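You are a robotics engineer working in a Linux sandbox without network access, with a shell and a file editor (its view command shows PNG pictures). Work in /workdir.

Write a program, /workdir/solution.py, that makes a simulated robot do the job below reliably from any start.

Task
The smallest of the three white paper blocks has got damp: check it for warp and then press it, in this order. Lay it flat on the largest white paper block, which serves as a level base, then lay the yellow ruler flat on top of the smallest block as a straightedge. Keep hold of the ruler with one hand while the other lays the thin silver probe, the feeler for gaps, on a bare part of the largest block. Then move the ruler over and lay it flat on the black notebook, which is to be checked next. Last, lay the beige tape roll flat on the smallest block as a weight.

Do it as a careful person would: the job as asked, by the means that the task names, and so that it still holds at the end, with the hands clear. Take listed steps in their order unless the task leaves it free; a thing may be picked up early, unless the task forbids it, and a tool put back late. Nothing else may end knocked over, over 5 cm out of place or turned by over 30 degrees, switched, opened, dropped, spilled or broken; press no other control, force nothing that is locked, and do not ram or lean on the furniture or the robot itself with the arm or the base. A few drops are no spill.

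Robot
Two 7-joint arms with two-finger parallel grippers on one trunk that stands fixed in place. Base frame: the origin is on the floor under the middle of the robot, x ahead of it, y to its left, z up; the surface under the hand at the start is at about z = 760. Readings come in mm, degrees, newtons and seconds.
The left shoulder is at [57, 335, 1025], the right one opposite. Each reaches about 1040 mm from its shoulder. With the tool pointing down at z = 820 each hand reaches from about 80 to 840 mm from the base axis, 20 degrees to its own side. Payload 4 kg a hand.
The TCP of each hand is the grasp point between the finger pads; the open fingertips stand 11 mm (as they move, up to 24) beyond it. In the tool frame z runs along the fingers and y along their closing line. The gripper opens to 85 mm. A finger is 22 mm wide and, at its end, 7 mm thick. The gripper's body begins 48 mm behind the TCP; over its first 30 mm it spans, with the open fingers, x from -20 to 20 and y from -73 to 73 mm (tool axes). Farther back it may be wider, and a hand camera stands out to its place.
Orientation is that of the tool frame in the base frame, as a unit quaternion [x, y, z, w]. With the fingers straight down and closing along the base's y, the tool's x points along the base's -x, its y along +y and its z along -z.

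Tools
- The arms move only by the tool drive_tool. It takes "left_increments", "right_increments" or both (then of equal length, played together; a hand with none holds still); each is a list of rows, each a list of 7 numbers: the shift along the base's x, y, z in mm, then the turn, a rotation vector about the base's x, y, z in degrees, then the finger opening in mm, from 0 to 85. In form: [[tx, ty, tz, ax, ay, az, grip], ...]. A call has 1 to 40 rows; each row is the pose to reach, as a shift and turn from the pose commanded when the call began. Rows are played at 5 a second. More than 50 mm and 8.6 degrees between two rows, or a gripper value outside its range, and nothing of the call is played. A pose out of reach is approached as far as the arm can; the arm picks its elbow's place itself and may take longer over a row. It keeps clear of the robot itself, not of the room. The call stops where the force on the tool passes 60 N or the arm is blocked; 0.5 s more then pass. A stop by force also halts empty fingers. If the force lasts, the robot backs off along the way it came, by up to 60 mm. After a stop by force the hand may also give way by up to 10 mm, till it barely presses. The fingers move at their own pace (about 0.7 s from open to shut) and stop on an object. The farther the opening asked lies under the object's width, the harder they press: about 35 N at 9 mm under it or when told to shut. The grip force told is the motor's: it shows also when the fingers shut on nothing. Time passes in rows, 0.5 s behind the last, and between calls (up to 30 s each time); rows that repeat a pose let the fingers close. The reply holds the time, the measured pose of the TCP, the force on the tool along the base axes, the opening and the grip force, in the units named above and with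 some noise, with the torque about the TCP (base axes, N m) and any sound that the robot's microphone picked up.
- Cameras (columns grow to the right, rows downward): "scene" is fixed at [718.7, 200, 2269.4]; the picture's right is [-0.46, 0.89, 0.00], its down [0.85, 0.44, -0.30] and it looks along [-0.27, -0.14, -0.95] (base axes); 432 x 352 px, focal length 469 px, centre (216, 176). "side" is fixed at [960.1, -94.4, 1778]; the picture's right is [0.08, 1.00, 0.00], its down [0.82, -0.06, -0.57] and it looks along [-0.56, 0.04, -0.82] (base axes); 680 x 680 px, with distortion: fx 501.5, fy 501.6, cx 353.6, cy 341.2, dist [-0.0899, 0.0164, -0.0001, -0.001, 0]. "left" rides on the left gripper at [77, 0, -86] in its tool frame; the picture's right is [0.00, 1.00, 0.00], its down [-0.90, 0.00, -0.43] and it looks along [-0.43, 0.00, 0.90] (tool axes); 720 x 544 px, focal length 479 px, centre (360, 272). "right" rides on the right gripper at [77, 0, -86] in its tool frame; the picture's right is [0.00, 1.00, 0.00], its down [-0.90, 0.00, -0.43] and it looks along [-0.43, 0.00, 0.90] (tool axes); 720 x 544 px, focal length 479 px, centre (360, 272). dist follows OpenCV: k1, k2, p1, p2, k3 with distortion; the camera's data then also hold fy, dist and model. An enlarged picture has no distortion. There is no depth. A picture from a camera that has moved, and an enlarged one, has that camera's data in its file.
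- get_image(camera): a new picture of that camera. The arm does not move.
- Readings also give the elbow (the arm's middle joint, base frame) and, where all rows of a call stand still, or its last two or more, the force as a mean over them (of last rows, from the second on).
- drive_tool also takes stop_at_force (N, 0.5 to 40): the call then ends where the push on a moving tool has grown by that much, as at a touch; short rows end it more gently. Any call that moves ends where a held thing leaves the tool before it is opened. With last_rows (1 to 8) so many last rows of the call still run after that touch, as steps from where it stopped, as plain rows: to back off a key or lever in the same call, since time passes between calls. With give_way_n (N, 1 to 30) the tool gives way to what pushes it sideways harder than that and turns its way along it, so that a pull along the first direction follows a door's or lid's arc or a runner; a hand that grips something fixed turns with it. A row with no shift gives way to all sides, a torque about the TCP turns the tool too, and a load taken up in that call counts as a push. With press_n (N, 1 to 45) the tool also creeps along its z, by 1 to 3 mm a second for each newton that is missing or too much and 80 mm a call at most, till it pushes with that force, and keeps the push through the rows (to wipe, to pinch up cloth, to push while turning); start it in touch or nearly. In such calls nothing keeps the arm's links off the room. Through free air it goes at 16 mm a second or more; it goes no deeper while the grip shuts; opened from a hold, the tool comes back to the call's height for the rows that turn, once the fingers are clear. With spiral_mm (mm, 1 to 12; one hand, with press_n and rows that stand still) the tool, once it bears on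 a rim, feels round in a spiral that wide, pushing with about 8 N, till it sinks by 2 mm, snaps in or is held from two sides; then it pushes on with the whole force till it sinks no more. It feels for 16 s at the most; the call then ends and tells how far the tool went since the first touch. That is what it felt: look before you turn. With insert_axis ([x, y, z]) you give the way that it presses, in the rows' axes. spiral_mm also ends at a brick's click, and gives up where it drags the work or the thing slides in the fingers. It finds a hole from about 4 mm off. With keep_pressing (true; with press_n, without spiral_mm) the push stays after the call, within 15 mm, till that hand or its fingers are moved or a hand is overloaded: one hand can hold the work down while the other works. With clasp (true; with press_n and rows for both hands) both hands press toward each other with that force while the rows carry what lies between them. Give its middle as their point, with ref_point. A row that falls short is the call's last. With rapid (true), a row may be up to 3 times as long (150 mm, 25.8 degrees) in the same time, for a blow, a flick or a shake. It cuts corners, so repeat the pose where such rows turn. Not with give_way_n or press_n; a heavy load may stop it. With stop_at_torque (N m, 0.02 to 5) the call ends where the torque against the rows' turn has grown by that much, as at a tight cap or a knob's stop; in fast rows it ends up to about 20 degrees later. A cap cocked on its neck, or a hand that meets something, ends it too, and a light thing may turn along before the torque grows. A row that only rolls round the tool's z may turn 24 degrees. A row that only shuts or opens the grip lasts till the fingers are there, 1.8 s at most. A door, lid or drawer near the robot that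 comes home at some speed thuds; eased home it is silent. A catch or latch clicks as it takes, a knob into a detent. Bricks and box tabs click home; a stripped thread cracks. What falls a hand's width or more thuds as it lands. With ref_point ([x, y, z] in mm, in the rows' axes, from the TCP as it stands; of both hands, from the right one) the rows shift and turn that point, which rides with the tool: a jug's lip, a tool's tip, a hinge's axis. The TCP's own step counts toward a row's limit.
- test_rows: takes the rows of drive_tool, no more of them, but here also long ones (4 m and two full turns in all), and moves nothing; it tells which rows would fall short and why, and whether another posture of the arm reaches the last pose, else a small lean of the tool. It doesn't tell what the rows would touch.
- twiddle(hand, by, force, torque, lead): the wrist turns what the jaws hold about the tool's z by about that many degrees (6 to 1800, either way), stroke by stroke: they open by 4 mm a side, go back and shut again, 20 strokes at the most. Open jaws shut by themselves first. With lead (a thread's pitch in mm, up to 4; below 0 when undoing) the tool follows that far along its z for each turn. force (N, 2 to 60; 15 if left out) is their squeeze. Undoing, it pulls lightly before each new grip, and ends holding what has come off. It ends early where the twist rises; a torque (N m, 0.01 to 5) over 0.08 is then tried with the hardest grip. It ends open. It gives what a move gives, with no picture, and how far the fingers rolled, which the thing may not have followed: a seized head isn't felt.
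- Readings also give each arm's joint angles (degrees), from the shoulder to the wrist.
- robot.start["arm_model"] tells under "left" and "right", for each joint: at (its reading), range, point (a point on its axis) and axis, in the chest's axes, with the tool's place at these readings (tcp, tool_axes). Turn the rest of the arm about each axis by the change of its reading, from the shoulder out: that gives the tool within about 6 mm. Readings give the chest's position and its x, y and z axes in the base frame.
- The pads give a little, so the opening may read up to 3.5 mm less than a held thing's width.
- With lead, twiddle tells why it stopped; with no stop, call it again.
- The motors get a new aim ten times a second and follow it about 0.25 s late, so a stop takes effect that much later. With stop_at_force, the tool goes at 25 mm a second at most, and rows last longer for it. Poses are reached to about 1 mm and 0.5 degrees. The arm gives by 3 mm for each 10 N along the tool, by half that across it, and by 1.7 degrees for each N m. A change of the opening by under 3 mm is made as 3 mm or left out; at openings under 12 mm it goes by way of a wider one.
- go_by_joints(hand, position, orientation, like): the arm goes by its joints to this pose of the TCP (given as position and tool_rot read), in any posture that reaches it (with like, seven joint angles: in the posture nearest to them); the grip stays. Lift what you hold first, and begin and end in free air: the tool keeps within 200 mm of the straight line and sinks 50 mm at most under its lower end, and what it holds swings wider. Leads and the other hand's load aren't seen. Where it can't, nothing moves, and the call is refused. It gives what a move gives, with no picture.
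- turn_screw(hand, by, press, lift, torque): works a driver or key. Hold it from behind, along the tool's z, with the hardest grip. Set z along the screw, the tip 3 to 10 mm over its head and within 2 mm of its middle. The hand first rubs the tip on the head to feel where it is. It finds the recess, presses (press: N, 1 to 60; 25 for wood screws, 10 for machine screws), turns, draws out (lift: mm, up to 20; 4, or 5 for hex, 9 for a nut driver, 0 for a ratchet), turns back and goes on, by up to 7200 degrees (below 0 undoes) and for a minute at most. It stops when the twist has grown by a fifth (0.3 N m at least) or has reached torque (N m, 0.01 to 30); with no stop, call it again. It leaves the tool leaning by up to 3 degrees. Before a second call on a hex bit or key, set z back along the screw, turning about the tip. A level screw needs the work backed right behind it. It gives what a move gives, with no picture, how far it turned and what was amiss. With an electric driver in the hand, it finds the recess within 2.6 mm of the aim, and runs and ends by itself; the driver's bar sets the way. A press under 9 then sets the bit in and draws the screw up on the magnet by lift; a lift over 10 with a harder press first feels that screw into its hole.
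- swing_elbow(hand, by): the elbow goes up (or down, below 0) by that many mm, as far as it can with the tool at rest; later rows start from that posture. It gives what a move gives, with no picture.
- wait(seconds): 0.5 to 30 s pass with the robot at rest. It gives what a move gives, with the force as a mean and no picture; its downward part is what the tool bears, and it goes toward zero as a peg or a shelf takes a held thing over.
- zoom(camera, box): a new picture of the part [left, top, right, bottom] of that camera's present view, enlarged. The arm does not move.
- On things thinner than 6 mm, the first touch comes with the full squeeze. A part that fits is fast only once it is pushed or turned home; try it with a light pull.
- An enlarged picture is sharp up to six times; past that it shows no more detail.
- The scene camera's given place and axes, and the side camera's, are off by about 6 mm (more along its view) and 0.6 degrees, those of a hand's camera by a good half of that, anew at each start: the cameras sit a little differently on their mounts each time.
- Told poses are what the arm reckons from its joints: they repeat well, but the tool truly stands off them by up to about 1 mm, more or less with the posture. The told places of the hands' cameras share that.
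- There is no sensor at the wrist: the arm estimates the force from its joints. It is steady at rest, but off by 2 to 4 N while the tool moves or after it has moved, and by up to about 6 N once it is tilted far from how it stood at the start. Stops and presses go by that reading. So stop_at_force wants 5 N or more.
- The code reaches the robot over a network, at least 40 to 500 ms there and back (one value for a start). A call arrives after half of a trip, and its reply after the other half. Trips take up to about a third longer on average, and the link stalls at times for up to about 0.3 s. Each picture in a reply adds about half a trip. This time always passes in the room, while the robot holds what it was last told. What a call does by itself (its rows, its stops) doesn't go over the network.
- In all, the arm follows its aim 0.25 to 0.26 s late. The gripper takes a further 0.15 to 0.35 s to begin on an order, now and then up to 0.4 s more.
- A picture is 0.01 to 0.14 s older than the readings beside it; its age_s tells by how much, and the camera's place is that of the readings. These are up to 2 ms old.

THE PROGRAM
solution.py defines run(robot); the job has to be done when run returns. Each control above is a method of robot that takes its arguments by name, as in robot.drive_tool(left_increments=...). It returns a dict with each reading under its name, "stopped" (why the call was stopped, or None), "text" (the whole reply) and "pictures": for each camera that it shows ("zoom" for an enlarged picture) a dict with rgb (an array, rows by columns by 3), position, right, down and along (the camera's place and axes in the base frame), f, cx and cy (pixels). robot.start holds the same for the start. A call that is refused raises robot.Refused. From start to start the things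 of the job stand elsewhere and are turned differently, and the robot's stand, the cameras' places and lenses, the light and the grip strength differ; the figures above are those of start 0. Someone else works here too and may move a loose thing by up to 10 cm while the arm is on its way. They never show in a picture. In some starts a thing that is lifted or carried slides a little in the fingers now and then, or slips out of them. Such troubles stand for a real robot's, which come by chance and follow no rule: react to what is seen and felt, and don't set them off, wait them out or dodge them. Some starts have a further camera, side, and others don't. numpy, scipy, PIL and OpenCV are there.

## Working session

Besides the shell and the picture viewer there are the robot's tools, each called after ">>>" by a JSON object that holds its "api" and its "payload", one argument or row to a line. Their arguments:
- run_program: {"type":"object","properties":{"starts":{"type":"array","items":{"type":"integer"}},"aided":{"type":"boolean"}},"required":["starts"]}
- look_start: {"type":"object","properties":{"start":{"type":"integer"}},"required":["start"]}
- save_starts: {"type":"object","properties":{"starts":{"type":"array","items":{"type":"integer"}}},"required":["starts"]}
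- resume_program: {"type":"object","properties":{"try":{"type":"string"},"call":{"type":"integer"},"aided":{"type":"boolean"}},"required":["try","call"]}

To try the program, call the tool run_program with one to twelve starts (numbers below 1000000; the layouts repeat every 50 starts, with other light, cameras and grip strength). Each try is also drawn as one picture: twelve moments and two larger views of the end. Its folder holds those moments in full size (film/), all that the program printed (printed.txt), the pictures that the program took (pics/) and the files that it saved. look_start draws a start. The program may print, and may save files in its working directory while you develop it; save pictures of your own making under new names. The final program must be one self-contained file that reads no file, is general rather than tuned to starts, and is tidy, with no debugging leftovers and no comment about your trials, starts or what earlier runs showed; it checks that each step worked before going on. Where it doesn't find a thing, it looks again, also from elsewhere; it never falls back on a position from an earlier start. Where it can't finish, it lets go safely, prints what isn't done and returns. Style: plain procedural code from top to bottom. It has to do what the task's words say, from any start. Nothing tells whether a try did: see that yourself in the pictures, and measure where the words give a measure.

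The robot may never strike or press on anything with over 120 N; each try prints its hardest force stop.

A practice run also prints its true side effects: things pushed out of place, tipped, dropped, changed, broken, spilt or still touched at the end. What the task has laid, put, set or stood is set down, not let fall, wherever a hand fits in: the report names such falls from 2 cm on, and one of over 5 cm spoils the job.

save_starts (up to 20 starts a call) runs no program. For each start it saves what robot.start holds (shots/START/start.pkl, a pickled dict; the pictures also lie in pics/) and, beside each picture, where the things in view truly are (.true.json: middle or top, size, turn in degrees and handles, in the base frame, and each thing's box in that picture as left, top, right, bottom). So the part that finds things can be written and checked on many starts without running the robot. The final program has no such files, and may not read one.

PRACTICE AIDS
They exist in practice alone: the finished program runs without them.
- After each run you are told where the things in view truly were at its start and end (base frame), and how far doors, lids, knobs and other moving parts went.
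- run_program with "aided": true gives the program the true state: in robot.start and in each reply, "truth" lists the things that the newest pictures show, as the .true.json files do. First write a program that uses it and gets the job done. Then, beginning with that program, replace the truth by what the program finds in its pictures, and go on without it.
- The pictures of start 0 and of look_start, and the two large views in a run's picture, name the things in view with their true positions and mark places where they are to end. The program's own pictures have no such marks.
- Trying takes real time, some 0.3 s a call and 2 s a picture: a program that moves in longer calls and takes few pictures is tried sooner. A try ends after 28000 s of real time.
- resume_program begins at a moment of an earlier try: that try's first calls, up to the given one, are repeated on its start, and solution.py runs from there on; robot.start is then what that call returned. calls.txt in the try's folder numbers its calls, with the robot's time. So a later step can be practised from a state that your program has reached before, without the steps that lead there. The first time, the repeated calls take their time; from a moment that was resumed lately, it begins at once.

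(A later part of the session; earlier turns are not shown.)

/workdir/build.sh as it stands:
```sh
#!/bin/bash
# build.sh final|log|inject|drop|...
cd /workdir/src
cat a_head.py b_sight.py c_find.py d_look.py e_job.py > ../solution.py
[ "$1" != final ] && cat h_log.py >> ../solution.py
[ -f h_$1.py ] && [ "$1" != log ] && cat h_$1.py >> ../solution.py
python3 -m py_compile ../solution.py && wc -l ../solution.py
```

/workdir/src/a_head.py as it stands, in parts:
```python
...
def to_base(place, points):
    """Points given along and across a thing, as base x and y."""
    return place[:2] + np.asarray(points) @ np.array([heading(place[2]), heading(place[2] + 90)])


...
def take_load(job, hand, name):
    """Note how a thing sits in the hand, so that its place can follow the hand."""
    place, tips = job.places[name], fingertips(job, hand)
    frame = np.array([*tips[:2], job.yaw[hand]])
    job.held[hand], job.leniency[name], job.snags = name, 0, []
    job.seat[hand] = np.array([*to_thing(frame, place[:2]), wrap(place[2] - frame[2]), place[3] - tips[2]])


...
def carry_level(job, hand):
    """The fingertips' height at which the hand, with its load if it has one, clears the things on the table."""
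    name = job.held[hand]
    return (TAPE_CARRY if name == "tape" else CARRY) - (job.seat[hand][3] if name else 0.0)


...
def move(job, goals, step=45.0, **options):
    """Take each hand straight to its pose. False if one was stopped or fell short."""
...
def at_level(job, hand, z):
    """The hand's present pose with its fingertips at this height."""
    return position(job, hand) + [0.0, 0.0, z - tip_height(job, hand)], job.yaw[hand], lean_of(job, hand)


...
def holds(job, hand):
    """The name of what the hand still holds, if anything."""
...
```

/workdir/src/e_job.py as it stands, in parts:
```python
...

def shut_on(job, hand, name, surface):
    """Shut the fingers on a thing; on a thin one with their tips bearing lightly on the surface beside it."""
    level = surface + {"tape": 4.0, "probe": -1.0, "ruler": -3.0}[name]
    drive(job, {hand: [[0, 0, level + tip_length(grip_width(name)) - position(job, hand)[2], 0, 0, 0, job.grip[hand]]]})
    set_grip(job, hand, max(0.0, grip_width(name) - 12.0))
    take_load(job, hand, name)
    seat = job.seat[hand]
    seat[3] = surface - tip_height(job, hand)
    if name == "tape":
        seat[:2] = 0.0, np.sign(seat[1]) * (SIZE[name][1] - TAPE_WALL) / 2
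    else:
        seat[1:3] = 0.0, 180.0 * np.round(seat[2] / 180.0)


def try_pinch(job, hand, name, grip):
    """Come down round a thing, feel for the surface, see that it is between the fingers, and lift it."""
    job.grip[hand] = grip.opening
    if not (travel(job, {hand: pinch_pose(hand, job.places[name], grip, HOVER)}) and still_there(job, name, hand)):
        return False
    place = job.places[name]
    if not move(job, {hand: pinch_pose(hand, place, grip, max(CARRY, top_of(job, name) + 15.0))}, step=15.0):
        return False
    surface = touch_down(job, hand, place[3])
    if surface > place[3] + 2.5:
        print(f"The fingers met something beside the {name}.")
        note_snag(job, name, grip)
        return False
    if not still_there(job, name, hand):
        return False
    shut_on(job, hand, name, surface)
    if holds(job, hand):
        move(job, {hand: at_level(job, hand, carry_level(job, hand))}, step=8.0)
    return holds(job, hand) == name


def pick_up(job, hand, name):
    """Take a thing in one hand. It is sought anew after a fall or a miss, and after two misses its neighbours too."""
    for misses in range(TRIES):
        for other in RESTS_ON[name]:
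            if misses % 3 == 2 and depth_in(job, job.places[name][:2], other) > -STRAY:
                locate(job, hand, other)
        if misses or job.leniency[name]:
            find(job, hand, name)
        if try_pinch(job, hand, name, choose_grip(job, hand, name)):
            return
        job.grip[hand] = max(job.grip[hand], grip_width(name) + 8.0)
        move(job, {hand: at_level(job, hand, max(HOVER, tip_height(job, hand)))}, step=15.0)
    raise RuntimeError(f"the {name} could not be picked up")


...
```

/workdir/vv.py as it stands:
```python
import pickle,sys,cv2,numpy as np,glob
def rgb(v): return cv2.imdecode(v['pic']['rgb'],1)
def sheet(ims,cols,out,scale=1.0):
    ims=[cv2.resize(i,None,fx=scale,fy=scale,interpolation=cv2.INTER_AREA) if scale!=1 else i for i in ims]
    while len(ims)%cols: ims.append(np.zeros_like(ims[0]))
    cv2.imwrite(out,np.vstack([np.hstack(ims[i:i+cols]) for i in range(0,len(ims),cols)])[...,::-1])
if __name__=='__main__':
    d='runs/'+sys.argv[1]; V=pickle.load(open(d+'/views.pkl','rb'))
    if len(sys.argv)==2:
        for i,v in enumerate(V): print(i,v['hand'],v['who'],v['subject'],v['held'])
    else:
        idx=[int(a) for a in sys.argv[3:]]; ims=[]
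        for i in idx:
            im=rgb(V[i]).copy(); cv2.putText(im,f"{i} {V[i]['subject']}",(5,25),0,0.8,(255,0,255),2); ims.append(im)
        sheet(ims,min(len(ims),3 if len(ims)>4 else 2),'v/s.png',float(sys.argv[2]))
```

```bash
cd /workdir && sed -n 175,300p runs/026_start176/log.txt | grep -v "view \|confirm" | cut -c1-170; grep -n "view .* ruler" runs/026_start176/log.txt | sed -n 6,16p
```

```text
    96 t171.6 set_grip |l [574.3, 244.1, 819.4] y55 F[-1.4, -1.9, 0.1] g22.1 j91 
PRINT The ruler is not in the left hand.
PRINT DROP ruler 0.43 [574.0, 244.0, 775.0] -124.0 tilt 6
  -> lay_on False
    98 t172.6 park |r [600.0, -499.5, 820.3] y-65 F[-0.8, 0.8, 1.4] g7.1 j108 
        >> stirring probe [590.0, -478.0, 799.0] 115.0 tilt 89
pick_up left ruler
find left ruler
    99 t175.6 find |l [521.7, 242.8, 1102.5] y0 F[-0.8, 0.7, 0.7] g85.3 j148 
   recognise ruler True [569.7, 238.6, 57.3, 772.3] ERR [-4.3, -5.4, 1.3, -1.3] cpu 0.8 seen 1.00 agree 0.97 worst 0.63 pin 1 at [570.0, 239.0, 57.0, 772.0]
   grip ruler mid [0. 0.] turn 0.0 open 46.0 free 75.6
try_pinch left ruler
    101 t179.1 try_pinch |l [569.9, 238.8, 846.9] y57 F[-2.4, -1.2, 1.2] g46.4 j89 
    103 t180.3 try_pinch |l [569.1, 239.1, 816.8] y56 F[-1.5, -0.1, 3.0] g46.4 j89 
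    104 t183.1 touch_down |l [569.8, 239.1, 794.6] y56 F[-2.4, 0.0, 2.2] g46.4 j88 stopped in row 11 (left hand): touch
    106 t184.1 shut_on |l [569.8, 239.1, 794.6] y56 F[-0.9, -0.5, 4.7] g46.4 j88 
    107 t185.7 set_grip |l [572.3, 239.2, 800.8] y56 F[-0.6, 1.7, 14.6] g23.9 j88 
        >> ruler [579.0, 241.0, 777.0] -125.0 tilt 13
        >> notebook [508.0, 366.0, 766.0] -5.0 tilt 0
PRINT The ruler is not in the left hand.
  -> try_pinch False
    108 t187.1 pick_up |l [569.4, 239.3, 840.7] y56 F[-1.1, -2.2, -0.5] g42.0 j90 
        >> ruler [578.0, 239.0, 775.0] -125.0 tilt 6
find left ruler
    109 t189.6 find |l [516.1, 240.1, 1104.9] y-1 F[0.6, -1.6, 0.2] g85.3 j148 
   recognise ruler True [576.7, 237.2, 56.7, 772.3] ERR [-1.3, -1.8, 1.7, -1.3] cpu 0.9 seen 1.00 agree 0.97 worst 0.62 pin 1 at [577.0, 237.0, 57.0, 772.0]
   grip ruler mid [0. 0.] turn 0.0 open 46.0 free 78.8
try_pinch left ruler
    111 t194.0 try_pinch |l [576.4, 236.9, 846.4] y57 F[0.2, -1.0, 1.7] g46.4 j90 
    113 t195.2 try_pinch |l [576.7, 237.8, 817.4] y56 F[-1.6, -0.4, 0.9] g46.4 j89 
    114 t198.1 touch_down |l [577.2, 237.4, 794.3] y56 F[-1.1, 0.0, 2.1] g46.4 j89 stopped in row 11 (left hand): touch
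    116 t199.1 shut_on |l [577.2, 237.4, 794.3] y56 F[-1.2, 0.2, 3.4] g46.4 j89 
    117 t200.9 set_grip |l [578.9, 237.9, 800.4] y56 F[-0.2, 1.4, 15.4] g23.1 j89 
        >> ruler [584.0, 237.0, 777.0] -125.0 tilt 13
        >> notebook [513.0, 362.0, 766.0] -4.0 tilt 0
PRINT The ruler is not in the left hand.
  -> try_pinch False
    118 t202.3 pick_up |l [576.7, 237.6, 841.3] y56 F[-2.0, 0.5, 2.2] g42.0 j90 
        >> ruler [584.0, 236.0, 775.0] -125.0 tilt 7
locate left large block
    119 t205.3 locate |l [462.6, 54.4, 1054.2] y-24 F[0.3, -0.1, 1.3] g85.3 j144 
locate left notebook
    121 t208.3 locate |l [468.4, 360.8, 1053.2] y15 F[-1.6, -1.5, 2.6] g85.3 j148 
locate left small block
    123 t211.3 locate |l [457.3, 90.6, 1054.0] y-21 F[-1.4, -1.3, 0.4] g85.3 j144 
find left ruler
    125 t213.7 find |l [523.5, 237.3, 1104.2] y-0 F[-1.5, -1.0, -0.1] g85.3 j148 
   recognise ruler True [579.9, 231.1, 56.7, 773.0] ERR [-4.1, -4.9, 1.7, -0.6] cpu 0.8 seen 1.00 agree 0.97 worst 0.58 pin 1 at [580.0, 231.0, 57.0, 773.0]
   grip ruler mid [0. 0.] turn 0.0 open 46.0 free 77.0
try_pinch left ruler
    127 t218.1 try_pinch |l [579.8, 232.2, 846.4] y57 F[-0.5, -1.9, -1.0] g46.4 j89 
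    129 t219.3 try_pinch |l [580.0, 231.9, 817.3] y55 F[-0.5, -0.4, 1.2] g46.4 j89 
    130 t222.1 touch_down |l [580.0, 231.4, 794.3] y55 F[0.2, -2.6, 2.0] g46.4 j88 stopped in row 11 (left hand): touch
    132 t223.3 shut_on |l [580.1, 231.4, 794.4] y55 F[1.1, -2.6, 4.5] g46.4 j88 
    133 t225.2 set_grip |l [581.9, 232.1, 801.4] y56 F[-2.7, 2.3, 16.5] g19.5 j88 
        >> ruler [590.0, 233.0, 777.0] -126.0 tilt 15
        >> notebook [518.0, 357.0, 766.0] -3.0 tilt 0
PRINT The ruler is not in the left hand.
  -> try_pinch False
    134 t226.6 pick_up |l [579.3, 232.0, 840.6] y56 F[-1.1, -0.6, 0.4] g42.4 j90 
        >> ruler [596.0, 227.0, 774.0] -124.0 tilt 6
find left ruler
    135 t229.0 find |l [527.3, 232.9, 1103.7] y-1 F[0.0, -0.4, 1.5] g85.3 j148 
   recognise ruler True [592.3, 222.0, 57.3, 772.3] ERR [-3.7, -5.0, 1.3, -0.3] cpu 0.8 seen 1.00 agree 0.97 worst 0.65 pin 1 at [592.0, 222.0, 57.0, 772.0]
   grip ruler mid [0. 0.] turn 0.0 open 46.0 free 73.3
try_pinch left ruler
    137 t232.5 try_pinch |l [592.0, 221.5, 845.8] y57 F[-1.6, -2.0, 1.2] g46.0 j89 
    139 t233.8 try_pinch |l [592.6, 222.1, 817.8] y56 F[-0.3, 0.8, 1.4] g46.0 j88 
    140 t236.8 touch_down |l [592.4, 222.2, 792.0] y56 F[-1.7, -1.2, 1.4] g46.0 j87 stopped in row 12 (left hand): touch
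    142 t237.8 shut_on |l [592.3, 222.3, 791.3] y56 F[-1.0, -1.1, 0.1] g46.0 j87 
    143 t239.2 set_grip |l [592.3, 222.3, 791.3] y56 F[-1.1, -1.1, 0.5] g34.0 j87 
    144 t240.7 try_pinch |l [592.9, 221.9, 816.5] y56 F[-0.9, -2.6, -0.1] g34.0 j88 
        >> ruler [596.0, 227.0, 799.0] -124.0 tilt 6
  -> try_pinch True
lay_on left small block
    145 t242.7 lay_on |l [489.6, 82.5, 816.4] y8 F[-0.9, -2.2, 1.1] g34.0 j109 
        >> ruler [496.0, 84.0, 799.0] -172.0 tilt 7
    147 t243.7 lay_on |l [489.7, 82.6, 816.3] y8 F[-0.6, -2.0, 1.5] g34.0 j109 
    148 t245.8 touch_down |l [490.6, 82.5, 803.4] y8 F[0.5, -1.3, 4.3] g34.0 j108 stopped in row 7 (left hand): touch
        >> ruler [497.0, 84.0, 786.0] -172.0 tilt 6
    149 t246.9 touch_down |l [490.7, 82.5, 803.6] y8 F[0.6, 0.6, 3.5] g34.0 j108 stopped in row 3 (left hand): touch
  -> lay_on True
    151 t248.5 set_grip |l [490.6, 82.5, 803.6] y8 F[-0.9, 0.1, 1.4] g42.8 j108 
        >> ruler [496.0, 83.0, 781.0] -172.0 tilt 0
    152 t249.8 touch_down |l [490.7, 82.2, 802.2] y8 F[-1.7, -1.4, 2.2] g42.8 j108 stopped in row 3 (left hand): touch
    153 t250.6 shut_on |l [490.6, 82.3, 802.2] y8 F[-0.6, -1.2, 4.9] g42.8 j108 
    154 t252.4 set_grip |l [490.6, 81.8, 803.2] y8 F[-4.3, -1.1, 7.3] g34.0 j108 
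    155 t253.3 hold_ruler_on_block |l [490.6, 81.8, 803.2] y8 F[-3.9, -0.1, 12.8] g34.0 j108 
lay_on right large block
    156 t255.5 lay_on |r [570.3, -313.3, 820.5] y-34 F[-0.2, -1.8, 3.0] g7.1 j114 
        >> stirring probe [551.0, -299.0, 799.0] 146.0 tilt 93
    157 t256.9 set_grip |r [570.1, -314.4, 819.8] y-34 F[0.1, 0.2, 1.2] g16.8 j114 
        >> stirring probe [541.0, -314.0, 763.0] 146.0 tilt 30
    158 t258.3 set_grip |r [570.0, -314.4, 819.9] y-34 F[0.1, 0.1, 1.3] g0.0 j114 
PRINT The probe is not in the right hand.
140:    view 26 left find ruler
144:    view 27 left still_there ruler
154:    view 28 left find ruler
159:    view 29 left still_there ruler
163:    view 30 left still_there ruler
185:    view 32 left find ruler
190:    view 33 left still_there ruler
194:    view 34 left still_there ruler
206:    view 35 left find ruler
211:    view 36 left still_there ruler
215:    view 37 left still_there ruler
```

```bash
cd /workdir && timeout 100 python3 vv.py 026_start176 0.8 32 33 34 35
```

```text
(no output)
```

View /workdir/v/s.png

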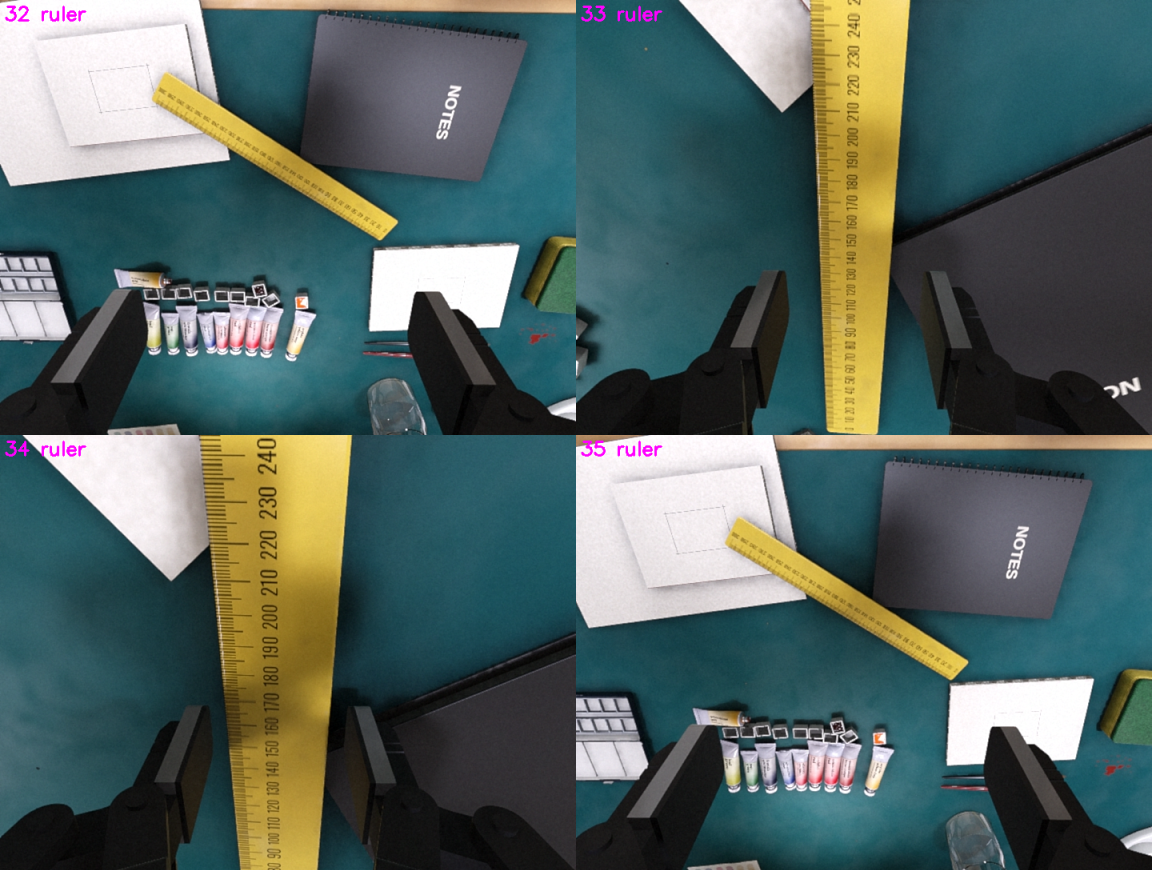

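```bash
cd /workdir && python3 - <<'E'
p='src/e_job.py'; s=open(p).read()
old='''    shut_on(job, hand, name, surface)
    if holds(job, hand):
        move(job, {hand: at_level(job, hand, carry_level(job, hand))}, step=8.0)
    return holds(job, hand) == name
'''
new='''    shut_on(job, hand, name, surface)
    if not holds(job, hand):
        job.snags += [finger.mean(axis=0) for finger in np.split(to_base(place, grip.fingers), 2)]
        return False
    move(job, {hand: at_level(job, hand, carry_level(job, hand))}, step=8.0)
    return holds(job, hand) == name
'''
assert old in s; s=s.replace(old,new)
old='''    """Take a thing in one hand. It is sought anew after a fall or a miss, and after two misses its neighbours too."""
'''
assert old in s; s=s.replace(old,old+"    job.snags = []\n")
old='''    """Come down round a thing, feel for the surface, see that it is between the fingers, and lift it."""
'''
new='''    """Come down round a thing, feel for the surface, see that it is between the fingers, and lift it.

    Spots where the fingers met something, or failed to grip, are noted so that the next try goes elsewhere.
    """
'''
assert old in s; s=s.replace(old,new)
open(p,'w').write(s)
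p='src/a_head.py'; s=open(p).read()
old="    job.held[hand], job.leniency[name], job.snags = name, 0, []\n"
assert old in s; s=s.replace(old,"    job.held[hand], job.leniency[name] = name, 0\n")
open(p,'w').write(s)
E
./build.sh slip; export OMP_NUM_THREADS=1; (timeout 500 python3 t_survey.py '02[456]*' notebook probe 2>&1 | cut -c1-150 | tail -64)
```

```text
1478 ../solution.py
024_start128notebook    True  s1.00 a0.99 c0.00 w0.0 [-2.5, 1.0, 0.2] | rival s1.00 a0.54 c0.00 | s1.00 a0.48 c0.00 1.9s
024_start150notebook    True  s0.91 a0.93 c0.00 w0.0 [3.3, -0.6, 0.5] | rival s0.69 a0.79 c0.00 | s0.63 a0.45 c0.00 1.9s
024_start151notebook    True  s1.00 a1.00 c0.00 w0.0 [-1.8, 2.9, -0.6] | rival s0.90 a0.54 c0.00 | s0.66 a0.43 c0.00 1.8s
024_start152notebook    True  s1.00 a0.99 c0.00 w0.0 [0.6, 0.1, -0.2] | rival s0.79 a0.76 c0.00 | s0.79 a0.76 c0.00 1.9s
024_start153notebook    True  s1.00 a0.99 c0.00 w0.0 [0.1, -2.2, 0.1] | rival s0.90 a0.64 c0.00 | s0.90 a0.64 c0.00 1.9s
024_start154notebook    True  s1.00 a1.00 c0.00 w0.0 [2.9, -1.7, -0.1] | rival s1.00 a0.58 c0.00 | s1.00 a0.57 c0.00 1.9s
024_start155notebook    True  s1.00 a1.00 c0.00 w0.0 [-1.0, -0.3, -0.3] | rival s0.90 a0.61 c0.00 | s0.90 a0.61 c0.00 1.9s
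024_start156notebook    True  s1.00 a1.00 c0.00 w0.0 [3.2, 1.0, 0.1] | rival s1.00 a0.59 c0.00 | s1.00 a0.59 c0.00 1.8s
024_start157notebook    True  s0.89 a1.00 c0.00 w0.0 [4.5, -0.3, 0.3] | rival s0.83 a0.72 c0.00 | s0.66 a0.42 c0.00 1.8s
024_start158notebook    True  s1.00 a1.00 c0.00 w0.0 [-2.2, 0.2, -0.1] | rival s1.00 a0.54 c0.00 | s1.00 a0.46 c0.00 1.8s
025_start159notebook    True  s1.00 a0.94 c0.00 w0.0 [5.7, -1.9, -0.4] | rival s0.86 a0.71 c0.00 | s0.86 a0.71 c0.00 1.9s
025_start160notebook    True  s1.00 a1.00 c0.00 w0.0 [3.8, 1.4, 0.4] | rival s0.90 a0.69 c0.00 | s0.90 a0.69 c0.00 1.8s
025_start161notebook    True  s1.00 a0.98 c0.00 w0.0 [4.6, 0.9, -0.2] | rival s1.00 a0.59 c0.00 | s1.00 a0.52 c0.00 1.8s
025_start162notebook    True  s1.00 a0.91 c0.00 w0.0 [4.6, -1.7, -0.7] | rival s0.96 a0.61 c0.00 | s0.69 a0.40 c0.00 2.0s
025_start163notebook    True  s0.89 a0.96 c0.00 w0.0 [-1.4, 0.5, -0.2] | rival s0.78 a0.66 c0.00 | s0.78 a0.66 c0.00 1.9s
025_start164notebook    True  s1.00 a0.99 c0.00 w0.0 [-0.5, 1.3, -0.4] | rival s0.84 a0.63 c0.00 | s1.00 a0.52 c0.00 1.8s
025_start165notebook    True  s0.88 a0.99 c0.00 w0.0 [-2.1, -0.2, -0.2] | rival s0.76 a0.69 c0.00 | s0.76 a0.69 c0.00 1.9s
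025_start166notebook    True  s1.00 a0.99 c0.00 w0.0 [-2.8, -0.6, -0.2] | rival s0.79 a0.63 c0.00 | s0.79 a0.63 c0.00 1.8s
025_start167notebook    True  s1.00 a1.00 c0.00 w0.0 [3.7, 2.8, 0.1] | rival s0.93 a0.63 c0.00 | s0.93 a0.63 c0.00 1.8s
025_start168notebook    True  s1.00 a0.98 c0.00 w0.0 [-1.0, 0.8, 0.1] | rival s0.76 a0.65 c0.00 | s0.76 a0.65 c0.00 1.8s
026_start164notebook    True  s1.00 a0.99 c0.00 w0.0 [-0.5, 1.4, -0.4] | rival s0.85 a0.63 c0.00 | s1.00 a0.53 c0.00 1.9s
026_start169notebook    True  s1.00 a0.97 c0.00 w0.0 [-0.9, 2.4, 0.5] | rival s1.00 a0.57 c0.00 | s1.00 a0.57 c0.00 1.8s
026_start170notebook    True  s1.00 a0.98 c0.00 w0.0 [0.4, -3.7, -0.4] | rival s0.93 a0.49 c0.00 | s0.61 a0.46 c0.00 1.7s
026_start171notebook    True  s1.00 a0.99 c0.00 w0.0 [-2.2, 2.2, -0.4] | rival s0.94 a0.57 c0.00 | s1.00 a0.44 c0.00 1.9s
026_start172notebook    True  s1.00 a1.00 c0.00 w0.0 [-0.3, -2.1, 0.3] | rival s1.00 a0.51 c0.00 | s1.00 a0.51 c0.00 1.9s
026_start173notebook    True  s1.00 a1.00 c0.00 w0.0 [4.0, 0.8, 0.4] | rival s1.00 a0.58 c0.00 | s1.00 a0.58 c0.00 2.0s
026_start174notebook    True  s1.00 a0.99 c0.00 w0.0 [-2.6, -1.3, 0.4] | rival s0.94 a0.53 c0.00 | s0.94 a0.53 c0.00 1.9s
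026_start175notebook    True  s1.00 a1.00 c0.00 w0.0 [4.4, -1.0, -0.1] | rival s1.00 a0.56 c0.00 | s1.00 a0.49 c0.00 1.9s
026_start176notebook    True  s1.00 a0.99 c0.00 w0.0 [1.4, 0.3, 0.3] | rival s1.00 a0.57 c0.00 | s1.00 a0.56 c0.00 1.9s
026_start177notebook    True  s1.00 a1.00 c0.00 w0.0 [0.4, -0.8, 0.5] | rival s0.99 a0.61 c0.00 | s0.99 a0.61 c0.00 2.0s
024_start128probe       True  s1.00 a0.98 c0.00 w0.0 [1.2, -1.0, 0.1] | rival s1.00 a0.77 c0.00 | s1.00 a0.73 c0.00 4.6s
024_start150probe       True  s1.00 a0.91 c0.00 w0.0 [1.5, 0.1, 0.3] | rival s1.00 a0.71 c0.00 | s1.00 a0.65 c0.00 4.9s
024_start151probe       True  s1.00 a0.98 c0.00 w0.0 [-0.6, 0.9, 0.6] | rival s1.00 a0.72 c0.00 | s1.00 a0.63 c0.00 4.8s
024_start152probe       True  s1.00 a0.98 c0.00 w0.0 [-0.9, -1.2, -0.2] | rival s1.00 a0.75 c0.00 | s1.00 a0.75 c0.00 4.8s
024_start153probe       False s0.71 a0.95 c0.00 w0.0  | rival s0.75 a0.78 c0.00 | s0.57 a0.25 c0.00 4.6s
024_start154probe       True  s1.00 a0.97 c0.00 w0.0 [-0.3, -2.0, -0.1] | rival s1.00 a0.76 c0.00 | s0.73 a0.22 c0.00 4.9s
024_start155probe       True  s1.00 a0.99 c0.00 w0.0 [-0.6, 0.3, -0.0] | rival s1.00 a0.76 c0.00 | s1.00 a0.76 c0.00 4.8s
024_start156probe       True  s1.00 a0.98 c0.00 w0.0 [0.1, -3.8, 0.3] | rival s1.00 a0.79 c0.00 | s1.00 a0.79 c0.00 4.8s
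024_start157probe       True  s1.00 a0.97 c0.00 w0.0 [0.6, -2.0, -0.1] | rival s1.00 a0.77 c0.00 | s1.00 a0.77 c0.00 4.6s
024_start158probe       True  s0.86 a0.97 c0.00 w0.0 [-0.0, 0.3, 0.2] | rival s0.70 a0.92 c0.00 | s0.75 a0.21 c0.00 4.6s
025_start159probe       True  s1.00 a0.98 c0.00 w0.0 [0.6, -0.2, -0.1] | rival s1.00 a0.74 c0.00 | s1.00 a0.74 c0.00 4.9s
025_start160probe       True  s1.00 a0.98 c0.00 w0.0 [-0.3, -1.5, 0.3] | rival s1.00 a0.76 c0.00 | s0.68 a0.24 c0.00 4.8s
025_start161probe       True  s1.00 a0.99 c0.00 w0.0 [0.8, -0.5, 0.2] | rival s1.00 a0.77 c0.00 | s1.00 a0.77 c0.00 4.5s
025_start162probe       True  s1.00 a0.97 c0.00 w0.0 [-0.3, -2.0, -0.1] | rival s1.00 a0.78 c0.00 | s0.61 a0.21 c0.00 4.7s
025_start163probe       True  s1.00 a0.99 c0.00 w0.0 [-0.0, -2.2, -0.4] | rival s1.00 a0.77 c0.00 | s1.00 a0.77 c0.00 5.1s
025_start164probe       True  s1.00 a0.97 c0.00 w0.0 [-0.0, -1.9, -0.3] | rival s1.00 a0.75 c0.00 | s1.00 a0.71 c0.00 4.8s
025_start165probe       True  s1.00 a0.99 c0.00 w0.0 [-0.9, -0.1, 0.0] | rival s1.00 a0.80 c0.00 | s1.00 a0.80 c0.00 4.9s
025_start166probe       True  s1.00 a0.99 c0.00 w0.0 [0.9, 0.1, 0.9] | rival s1.00 a0.76 c0.00 | s0.57 a0.22 c0.00 4.6s
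025_start167probe       True  s1.00 a0.97 c0.00 w0.0 [-0.6, -2.0, -0.1] | rival s1.00 a0.78 c0.00 | s1.00 a0.78 c0.00 4.5s
025_start168probe       True  s1.00 a0.98 c0.00 w0.0 [2.2, -0.9, -0.1] | rival s1.00 a0.77 c0.00 | s1.00 a0.67 c0.00 4.7s
026_start164probe       True  s1.00 a0.98 c0.00 w0.0 [0.1, -1.5, -0.2] | rival s1.00 a0.69 c0.00 | s1.00 a0.69 c0.00 4.8s
026_start169probe       True  s1.00 a0.97 c0.00 w0.0 [1.8, -0.9, 0.6] | rival s1.00 a0.80 c0.00 | s1.00 a0.78 c0.00 4.6s
026_start170probe       True  s1.00 a0.99 c0.00 w0.0 [-0.5, -0.7, 0.4] | rival s1.00 a0.79 c0.00 | s1.00 a0.75 c0.00 4.6s
026_start171probe       True  s1.00 a0.99 c0.00 w0.0 [0.1, -1.2, 0.2] | rival s1.00 a0.79 c0.00 | s1.00 a0.70 c0.00 4.7s
026_start172probe       True  s1.00 a0.99 c0.00 w0.0 [-0.7, 0.6, -0.1] | rival s1.00 a0.74 c0.00 | s1.00 a0.72 c0.00 5.0s
026_start173probe       True  s1.00 a0.98 c0.00 w0.0 [-0.1, -2.6, 0.1] | rival s1.00 a0.76 c0.00 | s1.00 a0.67 c0.00 5.1s
026_start174probe       True  s1.00 a0.99 c0.00 w0.0 [-1.7, -1.3, 0.3] | rival s1.00 a0.77 c0.00 | s1.00 a0.75 c0.00 4.9s
026_start175probe       True  s1.00 a0.98 c0.00 w0.0 [1.3, 0.9, 0.7] | rival s1.00 a0.76 c0.00 | s0.50 a0.21 c0.00 4.8s
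026_start176probe       True  s1.00 a0.94 c0.00 w0.0 [0.4, 2.0, 0.3] | rival s1.00 a0.79 c0.00 | s1.00 a0.72 c0.00 4.9s
026_start177probe       True  s1.00 a0.98 c0.00 w0.0 [1.2, -1.7, -0.2] | rival s1.00 a0.73 c0.00 | s1.00 a0.70 c0.00 4.9s
```

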